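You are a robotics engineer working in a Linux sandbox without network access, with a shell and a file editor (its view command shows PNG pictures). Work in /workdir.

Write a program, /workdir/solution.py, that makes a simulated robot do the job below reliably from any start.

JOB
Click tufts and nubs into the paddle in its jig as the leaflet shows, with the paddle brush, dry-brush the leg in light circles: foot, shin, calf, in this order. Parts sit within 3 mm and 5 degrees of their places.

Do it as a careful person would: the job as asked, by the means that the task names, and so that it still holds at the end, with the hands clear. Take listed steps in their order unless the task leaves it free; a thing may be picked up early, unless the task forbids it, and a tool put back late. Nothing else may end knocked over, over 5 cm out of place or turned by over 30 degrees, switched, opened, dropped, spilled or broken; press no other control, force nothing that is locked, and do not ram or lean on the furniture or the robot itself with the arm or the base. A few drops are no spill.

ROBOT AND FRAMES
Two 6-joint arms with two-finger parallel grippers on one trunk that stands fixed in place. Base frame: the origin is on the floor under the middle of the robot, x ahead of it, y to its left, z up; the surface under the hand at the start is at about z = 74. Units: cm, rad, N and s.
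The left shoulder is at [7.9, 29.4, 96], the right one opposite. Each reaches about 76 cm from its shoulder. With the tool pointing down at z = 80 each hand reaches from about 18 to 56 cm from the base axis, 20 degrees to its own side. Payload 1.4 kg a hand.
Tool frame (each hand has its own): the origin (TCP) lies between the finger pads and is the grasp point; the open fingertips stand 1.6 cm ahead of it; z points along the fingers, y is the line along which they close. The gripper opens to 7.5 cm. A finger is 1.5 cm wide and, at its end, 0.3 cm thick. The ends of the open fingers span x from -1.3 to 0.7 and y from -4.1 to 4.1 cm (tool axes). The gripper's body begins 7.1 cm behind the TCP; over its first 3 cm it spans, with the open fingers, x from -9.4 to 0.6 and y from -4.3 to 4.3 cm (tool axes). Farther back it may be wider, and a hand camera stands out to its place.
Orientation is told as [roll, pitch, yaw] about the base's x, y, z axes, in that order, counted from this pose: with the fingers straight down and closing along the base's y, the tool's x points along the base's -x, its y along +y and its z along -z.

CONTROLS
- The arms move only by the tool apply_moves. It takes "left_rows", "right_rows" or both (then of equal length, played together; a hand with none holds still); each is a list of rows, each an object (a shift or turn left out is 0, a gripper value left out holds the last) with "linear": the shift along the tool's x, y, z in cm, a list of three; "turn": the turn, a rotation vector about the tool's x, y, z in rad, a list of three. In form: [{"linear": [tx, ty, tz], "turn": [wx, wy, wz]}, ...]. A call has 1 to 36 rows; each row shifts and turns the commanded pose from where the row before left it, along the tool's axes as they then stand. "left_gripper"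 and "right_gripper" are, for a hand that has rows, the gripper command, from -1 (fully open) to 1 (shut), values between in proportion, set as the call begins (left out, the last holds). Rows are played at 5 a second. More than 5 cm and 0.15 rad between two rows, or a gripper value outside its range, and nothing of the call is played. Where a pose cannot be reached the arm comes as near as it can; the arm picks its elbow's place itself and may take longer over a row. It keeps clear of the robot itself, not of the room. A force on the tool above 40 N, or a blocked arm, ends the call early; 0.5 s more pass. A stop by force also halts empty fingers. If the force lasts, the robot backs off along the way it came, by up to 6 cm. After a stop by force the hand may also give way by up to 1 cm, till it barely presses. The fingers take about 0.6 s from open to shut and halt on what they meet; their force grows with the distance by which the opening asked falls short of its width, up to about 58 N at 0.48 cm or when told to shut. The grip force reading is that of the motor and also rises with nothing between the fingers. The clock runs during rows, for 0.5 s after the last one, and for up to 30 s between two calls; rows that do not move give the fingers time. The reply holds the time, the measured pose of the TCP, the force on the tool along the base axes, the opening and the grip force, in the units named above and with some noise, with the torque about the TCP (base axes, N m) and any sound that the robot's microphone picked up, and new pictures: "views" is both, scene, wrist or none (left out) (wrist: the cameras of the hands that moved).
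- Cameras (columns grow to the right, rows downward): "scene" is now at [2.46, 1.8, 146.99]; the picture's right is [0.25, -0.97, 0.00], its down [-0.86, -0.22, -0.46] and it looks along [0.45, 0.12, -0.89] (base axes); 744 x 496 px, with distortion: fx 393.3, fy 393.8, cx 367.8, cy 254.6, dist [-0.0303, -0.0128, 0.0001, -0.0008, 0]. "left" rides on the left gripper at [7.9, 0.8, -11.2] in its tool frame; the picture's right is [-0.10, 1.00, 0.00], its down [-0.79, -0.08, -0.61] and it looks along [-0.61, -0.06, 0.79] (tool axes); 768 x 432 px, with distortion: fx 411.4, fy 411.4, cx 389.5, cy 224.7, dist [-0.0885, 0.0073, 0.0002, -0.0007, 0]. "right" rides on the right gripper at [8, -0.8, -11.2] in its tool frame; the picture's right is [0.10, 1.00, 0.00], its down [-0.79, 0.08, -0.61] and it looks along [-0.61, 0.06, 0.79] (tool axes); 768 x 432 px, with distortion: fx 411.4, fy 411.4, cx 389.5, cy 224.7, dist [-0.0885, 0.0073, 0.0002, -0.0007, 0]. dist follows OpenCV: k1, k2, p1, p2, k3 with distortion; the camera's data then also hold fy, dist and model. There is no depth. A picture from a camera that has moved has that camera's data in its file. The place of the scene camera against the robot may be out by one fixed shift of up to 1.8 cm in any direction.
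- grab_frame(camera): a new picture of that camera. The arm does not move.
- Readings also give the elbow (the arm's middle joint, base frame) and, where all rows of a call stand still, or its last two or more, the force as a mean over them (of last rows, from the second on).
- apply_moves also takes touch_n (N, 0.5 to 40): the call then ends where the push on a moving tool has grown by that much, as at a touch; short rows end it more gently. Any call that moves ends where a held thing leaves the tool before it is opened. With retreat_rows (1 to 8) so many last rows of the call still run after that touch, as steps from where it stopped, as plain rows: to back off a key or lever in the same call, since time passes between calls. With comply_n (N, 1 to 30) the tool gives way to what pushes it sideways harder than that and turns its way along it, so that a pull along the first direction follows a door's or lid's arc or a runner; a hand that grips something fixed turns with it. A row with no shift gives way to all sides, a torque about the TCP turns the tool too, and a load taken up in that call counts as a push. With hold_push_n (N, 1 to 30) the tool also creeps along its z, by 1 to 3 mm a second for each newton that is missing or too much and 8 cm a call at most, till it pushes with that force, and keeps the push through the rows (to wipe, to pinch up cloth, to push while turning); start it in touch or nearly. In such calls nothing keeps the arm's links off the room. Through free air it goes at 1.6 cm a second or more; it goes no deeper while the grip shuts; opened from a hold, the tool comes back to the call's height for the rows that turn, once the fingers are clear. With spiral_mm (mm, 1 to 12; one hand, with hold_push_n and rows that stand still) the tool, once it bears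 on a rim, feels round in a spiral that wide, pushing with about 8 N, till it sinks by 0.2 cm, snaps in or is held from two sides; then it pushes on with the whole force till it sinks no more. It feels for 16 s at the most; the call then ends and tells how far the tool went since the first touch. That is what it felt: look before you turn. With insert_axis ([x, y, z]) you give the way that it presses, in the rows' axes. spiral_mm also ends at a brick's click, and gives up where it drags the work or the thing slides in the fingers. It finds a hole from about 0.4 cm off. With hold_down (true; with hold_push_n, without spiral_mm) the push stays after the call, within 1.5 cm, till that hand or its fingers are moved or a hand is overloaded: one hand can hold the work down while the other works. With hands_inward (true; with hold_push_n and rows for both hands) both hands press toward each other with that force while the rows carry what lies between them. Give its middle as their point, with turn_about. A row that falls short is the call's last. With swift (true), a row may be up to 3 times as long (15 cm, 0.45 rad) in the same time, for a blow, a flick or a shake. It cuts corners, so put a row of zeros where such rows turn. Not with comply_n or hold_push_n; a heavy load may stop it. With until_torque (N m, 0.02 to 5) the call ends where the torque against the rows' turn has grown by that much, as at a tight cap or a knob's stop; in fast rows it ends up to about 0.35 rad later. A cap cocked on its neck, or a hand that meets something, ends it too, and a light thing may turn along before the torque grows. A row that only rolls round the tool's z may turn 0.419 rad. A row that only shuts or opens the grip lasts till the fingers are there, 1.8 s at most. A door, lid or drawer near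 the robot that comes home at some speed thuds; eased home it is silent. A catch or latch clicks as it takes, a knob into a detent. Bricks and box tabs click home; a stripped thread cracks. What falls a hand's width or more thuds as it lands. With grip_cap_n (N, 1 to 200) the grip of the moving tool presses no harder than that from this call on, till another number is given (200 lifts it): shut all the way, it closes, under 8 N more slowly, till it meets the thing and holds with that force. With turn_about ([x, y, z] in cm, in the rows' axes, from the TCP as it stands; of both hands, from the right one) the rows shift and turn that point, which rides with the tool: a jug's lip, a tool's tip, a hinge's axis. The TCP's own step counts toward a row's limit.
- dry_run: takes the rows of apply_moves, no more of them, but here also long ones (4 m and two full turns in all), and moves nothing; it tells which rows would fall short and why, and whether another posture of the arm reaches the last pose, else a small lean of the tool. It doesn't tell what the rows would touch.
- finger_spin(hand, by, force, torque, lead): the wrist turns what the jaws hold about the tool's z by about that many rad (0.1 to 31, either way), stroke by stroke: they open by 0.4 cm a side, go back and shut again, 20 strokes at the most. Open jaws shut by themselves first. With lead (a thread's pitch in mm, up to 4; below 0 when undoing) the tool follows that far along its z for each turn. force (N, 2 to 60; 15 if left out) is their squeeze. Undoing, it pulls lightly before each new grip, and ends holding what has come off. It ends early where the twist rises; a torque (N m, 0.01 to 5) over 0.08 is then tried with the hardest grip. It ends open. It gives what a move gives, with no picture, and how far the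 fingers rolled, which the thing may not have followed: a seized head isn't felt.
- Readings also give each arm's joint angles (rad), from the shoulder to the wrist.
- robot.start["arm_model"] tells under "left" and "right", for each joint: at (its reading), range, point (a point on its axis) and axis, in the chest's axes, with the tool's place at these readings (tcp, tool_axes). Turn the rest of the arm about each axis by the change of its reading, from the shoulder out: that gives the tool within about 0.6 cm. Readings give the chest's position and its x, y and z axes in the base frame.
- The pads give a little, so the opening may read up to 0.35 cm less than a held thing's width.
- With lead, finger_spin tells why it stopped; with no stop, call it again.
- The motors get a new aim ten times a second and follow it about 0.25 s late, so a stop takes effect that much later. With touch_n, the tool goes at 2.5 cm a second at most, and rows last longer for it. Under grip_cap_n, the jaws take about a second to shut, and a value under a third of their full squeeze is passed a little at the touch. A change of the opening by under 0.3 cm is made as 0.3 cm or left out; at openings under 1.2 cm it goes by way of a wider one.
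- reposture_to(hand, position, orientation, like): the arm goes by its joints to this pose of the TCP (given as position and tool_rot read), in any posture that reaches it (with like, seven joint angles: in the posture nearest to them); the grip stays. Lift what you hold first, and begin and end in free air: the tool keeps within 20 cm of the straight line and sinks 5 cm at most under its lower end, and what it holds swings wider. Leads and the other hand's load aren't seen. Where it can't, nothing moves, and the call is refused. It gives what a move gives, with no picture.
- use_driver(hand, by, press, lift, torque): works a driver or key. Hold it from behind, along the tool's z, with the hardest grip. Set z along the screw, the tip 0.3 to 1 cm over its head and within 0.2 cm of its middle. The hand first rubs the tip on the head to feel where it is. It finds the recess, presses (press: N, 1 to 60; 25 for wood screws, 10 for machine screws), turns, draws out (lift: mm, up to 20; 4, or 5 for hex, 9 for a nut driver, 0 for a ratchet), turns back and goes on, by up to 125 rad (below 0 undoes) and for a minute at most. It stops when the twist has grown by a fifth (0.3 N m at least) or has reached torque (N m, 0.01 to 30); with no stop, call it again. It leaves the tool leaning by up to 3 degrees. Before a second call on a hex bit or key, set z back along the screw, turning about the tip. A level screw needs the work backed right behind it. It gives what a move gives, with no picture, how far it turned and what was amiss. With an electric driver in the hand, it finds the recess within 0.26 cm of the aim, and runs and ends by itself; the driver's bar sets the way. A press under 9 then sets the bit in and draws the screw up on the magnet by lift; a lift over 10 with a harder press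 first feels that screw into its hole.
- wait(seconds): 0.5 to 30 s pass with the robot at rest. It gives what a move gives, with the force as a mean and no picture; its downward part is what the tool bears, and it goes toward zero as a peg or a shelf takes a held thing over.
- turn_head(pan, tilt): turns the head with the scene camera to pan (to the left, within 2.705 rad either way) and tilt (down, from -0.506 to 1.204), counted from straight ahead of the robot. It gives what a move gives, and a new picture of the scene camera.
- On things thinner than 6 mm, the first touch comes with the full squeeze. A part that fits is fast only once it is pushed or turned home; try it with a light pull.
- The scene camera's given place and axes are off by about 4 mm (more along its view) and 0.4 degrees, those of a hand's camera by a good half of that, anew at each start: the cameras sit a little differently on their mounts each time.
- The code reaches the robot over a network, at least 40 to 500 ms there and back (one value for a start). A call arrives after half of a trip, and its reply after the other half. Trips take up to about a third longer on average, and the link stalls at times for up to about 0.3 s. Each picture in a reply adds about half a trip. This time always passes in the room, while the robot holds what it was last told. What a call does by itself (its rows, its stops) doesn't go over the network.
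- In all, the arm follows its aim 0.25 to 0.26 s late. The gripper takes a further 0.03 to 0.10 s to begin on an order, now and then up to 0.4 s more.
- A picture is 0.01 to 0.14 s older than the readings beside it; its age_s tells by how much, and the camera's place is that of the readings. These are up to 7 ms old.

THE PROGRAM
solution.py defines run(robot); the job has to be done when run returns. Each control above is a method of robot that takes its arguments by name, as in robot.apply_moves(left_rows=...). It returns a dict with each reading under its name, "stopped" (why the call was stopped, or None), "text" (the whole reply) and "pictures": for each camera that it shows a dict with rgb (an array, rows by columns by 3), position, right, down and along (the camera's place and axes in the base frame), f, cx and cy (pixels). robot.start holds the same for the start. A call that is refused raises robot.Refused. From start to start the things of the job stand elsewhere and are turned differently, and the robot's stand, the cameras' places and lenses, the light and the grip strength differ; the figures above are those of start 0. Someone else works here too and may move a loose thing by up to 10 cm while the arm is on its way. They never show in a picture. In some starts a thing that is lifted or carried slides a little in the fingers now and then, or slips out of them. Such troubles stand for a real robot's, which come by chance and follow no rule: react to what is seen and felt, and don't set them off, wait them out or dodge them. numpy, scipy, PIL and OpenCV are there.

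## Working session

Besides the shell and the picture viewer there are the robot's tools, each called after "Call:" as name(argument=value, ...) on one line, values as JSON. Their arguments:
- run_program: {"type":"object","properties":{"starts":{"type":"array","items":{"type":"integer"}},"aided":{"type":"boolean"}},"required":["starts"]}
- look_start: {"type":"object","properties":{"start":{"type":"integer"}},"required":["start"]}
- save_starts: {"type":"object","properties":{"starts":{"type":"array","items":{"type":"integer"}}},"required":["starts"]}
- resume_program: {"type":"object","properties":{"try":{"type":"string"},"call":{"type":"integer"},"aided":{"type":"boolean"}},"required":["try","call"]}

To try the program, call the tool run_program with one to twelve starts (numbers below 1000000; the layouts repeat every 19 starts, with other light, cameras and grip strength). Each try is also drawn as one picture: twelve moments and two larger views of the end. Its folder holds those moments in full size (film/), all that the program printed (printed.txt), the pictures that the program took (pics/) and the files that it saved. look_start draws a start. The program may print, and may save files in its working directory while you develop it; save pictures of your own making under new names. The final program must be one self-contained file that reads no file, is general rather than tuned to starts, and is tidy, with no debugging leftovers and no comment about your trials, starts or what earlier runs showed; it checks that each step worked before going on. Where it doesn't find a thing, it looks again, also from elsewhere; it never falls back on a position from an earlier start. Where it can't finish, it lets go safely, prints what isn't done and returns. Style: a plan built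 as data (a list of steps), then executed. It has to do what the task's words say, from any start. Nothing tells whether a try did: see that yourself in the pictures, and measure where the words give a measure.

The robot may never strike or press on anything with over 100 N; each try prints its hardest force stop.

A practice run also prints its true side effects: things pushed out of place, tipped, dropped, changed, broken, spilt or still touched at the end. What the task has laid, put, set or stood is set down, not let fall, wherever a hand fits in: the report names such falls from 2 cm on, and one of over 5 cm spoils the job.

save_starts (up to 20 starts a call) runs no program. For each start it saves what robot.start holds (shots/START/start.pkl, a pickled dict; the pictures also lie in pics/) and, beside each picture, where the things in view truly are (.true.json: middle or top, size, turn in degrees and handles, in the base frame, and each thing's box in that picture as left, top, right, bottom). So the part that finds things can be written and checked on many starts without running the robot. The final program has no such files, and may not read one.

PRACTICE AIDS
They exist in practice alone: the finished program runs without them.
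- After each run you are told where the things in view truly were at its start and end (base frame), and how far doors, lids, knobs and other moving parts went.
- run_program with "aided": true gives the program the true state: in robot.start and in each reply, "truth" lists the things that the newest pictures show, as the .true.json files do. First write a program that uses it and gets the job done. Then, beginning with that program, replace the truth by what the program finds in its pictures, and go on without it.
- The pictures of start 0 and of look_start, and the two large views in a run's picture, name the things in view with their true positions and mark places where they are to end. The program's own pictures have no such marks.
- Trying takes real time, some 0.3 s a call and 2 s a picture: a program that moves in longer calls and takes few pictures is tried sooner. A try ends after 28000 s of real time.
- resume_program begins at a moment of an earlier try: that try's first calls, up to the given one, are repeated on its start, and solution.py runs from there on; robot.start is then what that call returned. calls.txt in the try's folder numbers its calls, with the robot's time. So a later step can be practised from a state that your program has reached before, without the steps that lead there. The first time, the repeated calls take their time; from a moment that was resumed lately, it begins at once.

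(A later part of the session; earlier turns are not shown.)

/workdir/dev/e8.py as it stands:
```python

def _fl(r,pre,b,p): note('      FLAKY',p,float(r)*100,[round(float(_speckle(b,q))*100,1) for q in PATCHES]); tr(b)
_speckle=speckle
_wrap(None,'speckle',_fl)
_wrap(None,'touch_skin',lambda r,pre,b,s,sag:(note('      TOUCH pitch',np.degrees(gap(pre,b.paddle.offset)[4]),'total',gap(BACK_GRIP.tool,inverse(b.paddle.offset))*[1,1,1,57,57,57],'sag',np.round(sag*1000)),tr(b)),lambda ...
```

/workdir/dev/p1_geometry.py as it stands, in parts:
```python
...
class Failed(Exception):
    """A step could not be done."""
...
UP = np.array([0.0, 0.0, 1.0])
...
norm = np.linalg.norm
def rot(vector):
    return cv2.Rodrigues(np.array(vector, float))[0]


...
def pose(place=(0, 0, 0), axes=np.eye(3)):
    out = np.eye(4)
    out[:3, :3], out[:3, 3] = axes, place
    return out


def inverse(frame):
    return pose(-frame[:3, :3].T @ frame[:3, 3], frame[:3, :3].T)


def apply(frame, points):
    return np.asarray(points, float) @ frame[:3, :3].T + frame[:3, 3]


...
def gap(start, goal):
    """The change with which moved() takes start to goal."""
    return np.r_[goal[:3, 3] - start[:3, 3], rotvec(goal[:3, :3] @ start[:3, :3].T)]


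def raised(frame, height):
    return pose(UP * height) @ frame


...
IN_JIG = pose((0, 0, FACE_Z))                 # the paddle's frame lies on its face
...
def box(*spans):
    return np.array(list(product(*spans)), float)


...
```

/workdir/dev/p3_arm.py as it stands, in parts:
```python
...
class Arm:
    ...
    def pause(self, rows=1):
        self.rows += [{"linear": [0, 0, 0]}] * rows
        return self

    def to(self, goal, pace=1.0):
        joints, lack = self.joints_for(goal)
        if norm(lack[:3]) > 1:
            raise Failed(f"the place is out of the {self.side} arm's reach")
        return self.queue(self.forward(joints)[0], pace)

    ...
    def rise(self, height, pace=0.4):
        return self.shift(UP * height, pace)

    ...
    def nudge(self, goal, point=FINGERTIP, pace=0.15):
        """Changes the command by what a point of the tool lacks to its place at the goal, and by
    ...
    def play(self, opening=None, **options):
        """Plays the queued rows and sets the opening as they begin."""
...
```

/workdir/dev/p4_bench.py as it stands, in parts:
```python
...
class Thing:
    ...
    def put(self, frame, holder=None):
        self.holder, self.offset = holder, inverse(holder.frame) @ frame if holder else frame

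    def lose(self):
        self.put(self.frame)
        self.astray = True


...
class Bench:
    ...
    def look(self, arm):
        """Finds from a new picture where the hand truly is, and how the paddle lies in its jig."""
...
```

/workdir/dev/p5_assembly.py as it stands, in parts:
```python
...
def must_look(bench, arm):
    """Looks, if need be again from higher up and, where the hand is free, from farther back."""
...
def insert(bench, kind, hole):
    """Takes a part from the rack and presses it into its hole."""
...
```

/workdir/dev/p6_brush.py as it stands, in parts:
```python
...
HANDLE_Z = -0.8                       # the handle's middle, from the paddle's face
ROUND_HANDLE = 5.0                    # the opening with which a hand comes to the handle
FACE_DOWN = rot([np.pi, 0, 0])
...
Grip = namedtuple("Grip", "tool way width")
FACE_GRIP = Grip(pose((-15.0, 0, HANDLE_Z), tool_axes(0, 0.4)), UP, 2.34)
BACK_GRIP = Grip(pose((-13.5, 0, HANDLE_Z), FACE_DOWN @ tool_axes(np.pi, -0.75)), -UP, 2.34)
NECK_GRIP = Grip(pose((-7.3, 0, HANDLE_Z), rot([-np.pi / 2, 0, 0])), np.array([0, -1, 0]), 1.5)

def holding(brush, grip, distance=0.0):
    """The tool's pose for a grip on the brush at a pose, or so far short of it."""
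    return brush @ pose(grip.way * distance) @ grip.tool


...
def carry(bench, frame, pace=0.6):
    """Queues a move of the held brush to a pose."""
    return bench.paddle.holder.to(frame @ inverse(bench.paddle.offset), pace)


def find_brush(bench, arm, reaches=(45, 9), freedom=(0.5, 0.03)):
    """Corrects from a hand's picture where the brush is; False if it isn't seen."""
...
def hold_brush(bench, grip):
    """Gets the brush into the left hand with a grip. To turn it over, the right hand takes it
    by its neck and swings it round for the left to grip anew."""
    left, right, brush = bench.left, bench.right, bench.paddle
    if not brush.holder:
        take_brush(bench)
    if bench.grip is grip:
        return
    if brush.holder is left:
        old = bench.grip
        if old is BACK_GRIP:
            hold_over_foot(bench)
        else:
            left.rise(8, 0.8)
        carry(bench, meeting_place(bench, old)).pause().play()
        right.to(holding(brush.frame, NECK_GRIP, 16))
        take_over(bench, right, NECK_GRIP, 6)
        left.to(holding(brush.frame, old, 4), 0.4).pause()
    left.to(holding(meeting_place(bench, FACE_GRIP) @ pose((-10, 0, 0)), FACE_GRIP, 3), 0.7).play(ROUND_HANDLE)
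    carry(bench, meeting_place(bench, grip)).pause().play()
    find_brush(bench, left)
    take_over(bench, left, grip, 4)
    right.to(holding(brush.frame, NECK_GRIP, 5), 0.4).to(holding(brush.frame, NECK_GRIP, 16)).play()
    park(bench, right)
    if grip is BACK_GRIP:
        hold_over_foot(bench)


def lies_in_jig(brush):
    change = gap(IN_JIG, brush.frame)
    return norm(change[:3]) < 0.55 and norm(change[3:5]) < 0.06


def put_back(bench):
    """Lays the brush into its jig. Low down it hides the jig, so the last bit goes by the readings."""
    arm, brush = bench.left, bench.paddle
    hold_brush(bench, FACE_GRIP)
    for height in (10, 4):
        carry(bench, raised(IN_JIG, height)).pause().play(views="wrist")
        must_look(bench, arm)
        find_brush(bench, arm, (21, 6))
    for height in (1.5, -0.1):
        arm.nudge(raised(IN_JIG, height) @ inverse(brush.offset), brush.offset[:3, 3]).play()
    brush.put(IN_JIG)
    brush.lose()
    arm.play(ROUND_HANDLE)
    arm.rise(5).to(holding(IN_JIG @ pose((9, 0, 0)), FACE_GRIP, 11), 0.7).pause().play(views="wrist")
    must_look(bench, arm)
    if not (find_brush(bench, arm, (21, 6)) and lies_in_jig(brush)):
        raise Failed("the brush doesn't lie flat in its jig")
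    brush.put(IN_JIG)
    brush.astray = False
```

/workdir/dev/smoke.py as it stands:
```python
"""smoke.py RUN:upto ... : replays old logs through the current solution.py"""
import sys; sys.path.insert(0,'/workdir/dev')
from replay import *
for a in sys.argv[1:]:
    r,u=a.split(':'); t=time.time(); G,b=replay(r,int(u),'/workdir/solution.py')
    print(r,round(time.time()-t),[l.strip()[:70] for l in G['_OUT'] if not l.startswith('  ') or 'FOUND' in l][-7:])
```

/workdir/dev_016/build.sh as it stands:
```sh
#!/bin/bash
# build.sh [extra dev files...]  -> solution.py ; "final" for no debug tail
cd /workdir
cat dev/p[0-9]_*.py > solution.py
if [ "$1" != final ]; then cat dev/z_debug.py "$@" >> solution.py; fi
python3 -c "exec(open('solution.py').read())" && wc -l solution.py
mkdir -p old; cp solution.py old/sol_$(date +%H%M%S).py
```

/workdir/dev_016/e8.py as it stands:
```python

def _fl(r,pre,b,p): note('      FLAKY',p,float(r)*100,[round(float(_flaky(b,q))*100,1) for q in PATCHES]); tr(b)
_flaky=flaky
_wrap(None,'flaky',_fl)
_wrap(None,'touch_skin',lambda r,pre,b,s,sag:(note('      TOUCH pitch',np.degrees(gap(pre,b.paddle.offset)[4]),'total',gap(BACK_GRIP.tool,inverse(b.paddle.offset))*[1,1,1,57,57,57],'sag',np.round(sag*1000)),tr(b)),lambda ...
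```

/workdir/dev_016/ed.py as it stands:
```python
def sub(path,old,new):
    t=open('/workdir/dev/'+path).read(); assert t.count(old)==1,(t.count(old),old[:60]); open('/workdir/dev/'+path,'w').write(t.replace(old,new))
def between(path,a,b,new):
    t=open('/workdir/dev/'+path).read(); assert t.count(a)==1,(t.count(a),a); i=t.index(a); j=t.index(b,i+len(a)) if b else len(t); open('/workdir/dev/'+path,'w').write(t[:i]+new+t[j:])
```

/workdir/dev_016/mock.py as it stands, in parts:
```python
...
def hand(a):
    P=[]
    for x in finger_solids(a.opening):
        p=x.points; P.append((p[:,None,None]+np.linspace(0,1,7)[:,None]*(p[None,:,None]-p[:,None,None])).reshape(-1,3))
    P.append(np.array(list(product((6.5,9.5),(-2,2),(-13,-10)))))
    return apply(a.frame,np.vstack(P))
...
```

View /workdir/v/a.png

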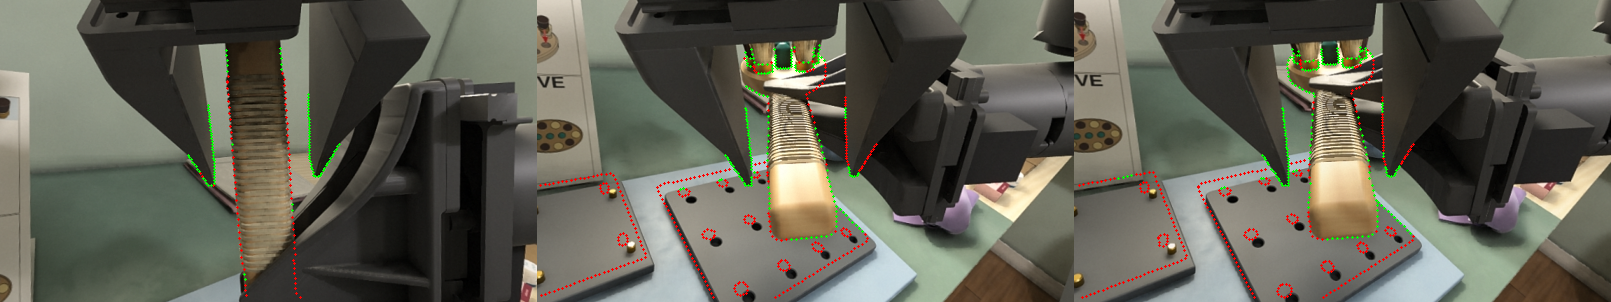

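```bash
cd /workdir; python3 - <<'EOF'
import sys; sys.path.insert(0,'dev')
from ed import *
between('mock.py','def hand(a):','b=Bench','''def hand(a):
    P=[]; S=np.linspace((0,1),(1,0),11); K=np.kron(np.kron(S,S),S)
    for s in (-1,1): P.append(K@np.array([(x,s*(a.opening/2+y),z) for z,bk,fr,t in ((1.5,-.57,.62,.28),(-5.6,-9.4,.9,2.7)) for x in (bk,fr) for y in (0,t)]))
    P+=[K@box((-9.4,1),(-4.3,4.3),(-6.6,-11)),K@box((6.5,9.8),(-2,2),(-13,-10))]
    return apply(a.frame,np.vstack(P))
''')
EOF
T='hold_brush(b,BACK_GRIP); hold_brush(b,FACE_GRIP)'; python3 dev/mock.py 46.4 15.3 "$T" | awk '{printf "%s/%s ",$11,$9}'; echo
python3 - <<'EOF'
import sys; sys.path.insert(0,'dev')
from ed import *
sub('p6_brush.py','''NECK_GRIP = Grip(pose((-7.3, 0, HANDLE_Z), rot([-np.pi / 2, 0, 0])), np.array([0, -1, 0]), 1.5)''','''NECK_GRIP = Grip(pose((-7.3, 0, HANDLE_Z), rot(UP * 0.25) @ rot([-np.pi / 2, 0, 0])), np.array([0.25, -1, 0]), 1.5)''')
sub('p6_brush.py','ROUND_HANDLE = 5.0','ROUND_HANDLE = 4.7')
between('p6_brush.py','def lies_in_jig',None,'''def lies_in_jig(brush):
    """The jig leaves the paddle more play along the handle than across it."""
    change = gap(IN_JIG, brush.frame)
    return norm(change[:3] * (0.7, 1, 1)) < 0.55 and norm(change[3:5]) < 0.06


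def put_back(bench):
    """Lays the brush into its jig. Low down it hides the jig, so the last bit goes by the readings."""
    arm, brush = bench.left, bench.paddle
    hold_brush(bench, FACE_GRIP)
    for height in (10, 5):
        carry(bench, raised(IN_JIG, height)).pause().play(views="wrist")
        must_look(bench, arm)
        find_brush(bench, arm, (21, 6))
    for height in (3.5, 2.2, 1.3, -0.1):
        arm.nudge(raised(IN_JIG, height) @ inverse(brush.offset), brush.offset[:3, 3]).play()
        if height > 3:
            bench.look(arm)
    brush.put(IN_JIG)
    brush.lose()
    arm.play(ROUND_HANDLE)
    arm.rise(5).to(holding(IN_JIG @ pose((9, 0, 0)), FACE_GRIP, 11), 0.7).pause().play(views="wrist")
    must_look(bench, arm)
    if not (find_brush(bench, arm, (21, 6)) and lies_in_jig(brush)):
        raise Failed("the brush doesn't lie flat in its jig")
    brush.astray = False


''')
EOF
dev/build.sh dev/r0.py dev/e8.py;  python3 dev/mock.py 46.4 15.3 "$T" | awk '{printf "%s/%s ",$11,$9}'; echo;  python3 dev/mock.py 46.4 15.3 "$T" | grep right | cut -c8-130
```

```text
19.0/0.18 43.8/0.16 50.2/0.39 50.5/0.65 51.2/0.61 51.7/0.61 50.7/0.62 47.3/0.60 3.5/0.26 0.1/0.47 0.1/0.47 0.1/0.60 0.1/0.39 5.7/0.55 0.3/0.43 0.0/0.58 0.6/0.59 1.0/0.91 2.2/0.49 13.5/0.31 49.2/0.34 73.9/0.34 48.1/0.35 5.3/0.35 1.0/0.75 0.6/0.90 0.1/0.59 0.0/0.39 5.7/0.47 0.7/0.41 0.1/0.49 0.1/0.60 0.1/0.47 0.5/0.29 12.0/0.26 
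1753 solution.py
19.0/0.18 43.8/0.16 50.2/0.39 50.5/0.65 51.2/0.61 51.7/0.61 50.7/0.62 47.3/0.60 4.7/0.26 0.4/0.42 1.1/0.44 0.6/0.60 1.0/0.39 7.9/0.48 1.2/0.43 0.8/0.58 1.4/0.59 2.2/0.49 3.2/0.12 15.5/0.12 49.4/0.34 73.9/0.34 48.2/0.35 6.4/0.12 2.4/0.44 1.6/0.50 0.9/0.59 0.9/0.39 8.0/0.44 2.2/0.41 0.6/0.49 1.2/0.60 0.6/0.44 1.6/0.32 13.3/0.25 
 rows 9 low 96.4 xmax -5.4 margin 0.16 hands 43.8 brush-other 99.0 [-0.62 0.02 1.80 1.23 1.57 -0.02]
 rows 30 low 96.3 xmax -2.3 margin 0.26 hands 4.7 brush-other 2.7 [0.69 0.03 2.48 -0.66 1.05 -1.65]
 rows 6 low 94.8 xmax -0.2 margin 0.42 hands 0.4 brush-other 1.5 [0.78 0.25 2.29 -0.71 1.14 -1.62]
 rows 2 low 95.8 xmax -0.2 margin 0.44 hands 1.1 brush-other 0.1 [0.78 0.25 2.29 -0.71 1.14 -1.62]
 rows 24 low 85.2 xmax 5.2 margin 0.48 hands 7.9 brush-other 3.0 [0.78 0.30 2.33 -1.05 1.43 0.22]
 rows 1 low 88.5 xmax -3.4 margin 0.49 hands 2.2 brush-other 1.5 [0.78 0.30 2.33 -1.05 1.43 0.22]
 rows 6 low 88.5 xmax -4.4 margin 0.12 hands 3.2 brush-other 1.6 [0.65 -0.34 2.94 -1.02 1.31 0.22]
 rows 15 low 88.7 xmax -9.3 margin 0.12 hands 15.5 brush-other 10.9 [-0.62 0.02 1.80 1.23 1.57 -0.02]
 rows 20 low 88.6 xmax -7.1 margin 0.12 hands 6.4 brush-other 2.7 [0.75 0.11 2.58 -1.11 1.40 0.22]
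 rows 6 low 88.3 xmax -3.4 margin 0.44 hands 2.4 brush-other 1.4 [0.78 0.30 2.33 -1.04 1.43 0.22]
 rows 2 low 88.3 xmax -4.7 margin 0.50 hands 1.6 brush-other 0.1 [0.78 0.30 2.33 -1.04 1.43 0.22]
 rows 24 low 85.2 xmax 5.3 margin 0.44 hands 8.0 brush-other 2.9 [0.78 0.25 2.29 -0.71 1.15 -1.62]
 rows 1 low 94.8 xmax -0.1 margin 0.44 hands 0.6 brush-other 1.5 [0.78 0.25 2.29 -0.71 1.15 -1.62]
 rows 6 low 95.2 xmax -0.7 margin 0.32 hands 1.6 brush-other 1.6 [0.46 -0.41 2.68 -0.37 0.83 -1.74]
 rows 25 low 96.4 xmax -5.7 margin 0.25 hands 13.3 brush-other 10.9 [-0.62 0.02 1.80 1.23 1.57 -0.02]
```

```bash
cd /workdir; sed -i 's/np.array(\[0.25, -1, 0\])/np.array([0, -1, 0])/; s/NECK_GRIP, 16)/NECK_GRIP, 14)/g; s/pose((-15.0, 0, HANDLE_Z)/pose((-15.5, 0, HANDLE_Z)/' dev/p6_brush.py; dev/build.sh dev/r0.py dev/e8.py; T='hold_brush(b,BACK_GRIP); hold_brush(b,FACE_GRIP); put_back(b)'; python3 dev/mock.py 46.4 15.3 "$T" | awk '{printf "%s/%s/%s ",$11,$9,$13}'; echo; python3 dev/smoke.py 022_start14:14 2>&1 | tail -3 | cut -c1-400
```

```text
1753 solution.py
19.0/0.18/99.0 43.8/0.16/99.0 50.1/0.39/99.0 50.5/0.63/99.0 51.1/0.60/99.0 51.7/0.60/99.0 50.7/0.60/56.0 47.5/0.60/42.0 4.0/0.24/3.6 0.6/0.43/1.5 1.2/0.44/0.1 0.7/0.60/1.1 1.2/0.38/1.1 8.3/0.48/3.4 1.2/0.42/1.9 0.8/0.58/1.1 1.4/0.59/0.0 2.2/0.49/1.5 3.0/0.29/1.5 11.7/0.29/10.1 49.4/0.34/45.6 73.9/0.34/60.8 48.2/0.35/45.3 5.3/0.29/3.6 2.2/0.48/1.5 1.4/0.49/0.1 0.8/0.59/1.1 0.8/0.38/1.1 8.3/0.44/3.4 2.5/0.41/1.9 0.8/0.49/1.1 1.4/0.60/0.1 0.7/0.44/1.5 1.6/0.35/1.5 10.4/0.24/10.1 48.8/0.66/44.7 50.2/0.66/56.2 51.0/0.64/57.4 51.5/0.62/57.9 51.9/0.60/58.3 52.2/0.59/58.6 52.5/0.59/99.0 50.8/0.61/99.0 
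KeyError: 'left'

022_start14 2 ['== check the right hand against the board', '== check the left hand against the board', '== click a nub part into the middle far hole', 'PICK left nub [-14.30 -22.50 75.90] [0.00 0.28 1.40]', 'INSERT 78.2 [1.86 0.09 80.45] [-0.01 0.26]', 'Traceback (most recent call last):\n  File "/workdir/solution.py", line', 'PRINT le "/workdir/solution.py", line 980, in lower_peg\n    must_look
```

```bash
cd /workdir; rm -rf dev_024; cp -r dev dev_024
```

```text
(no output)
```

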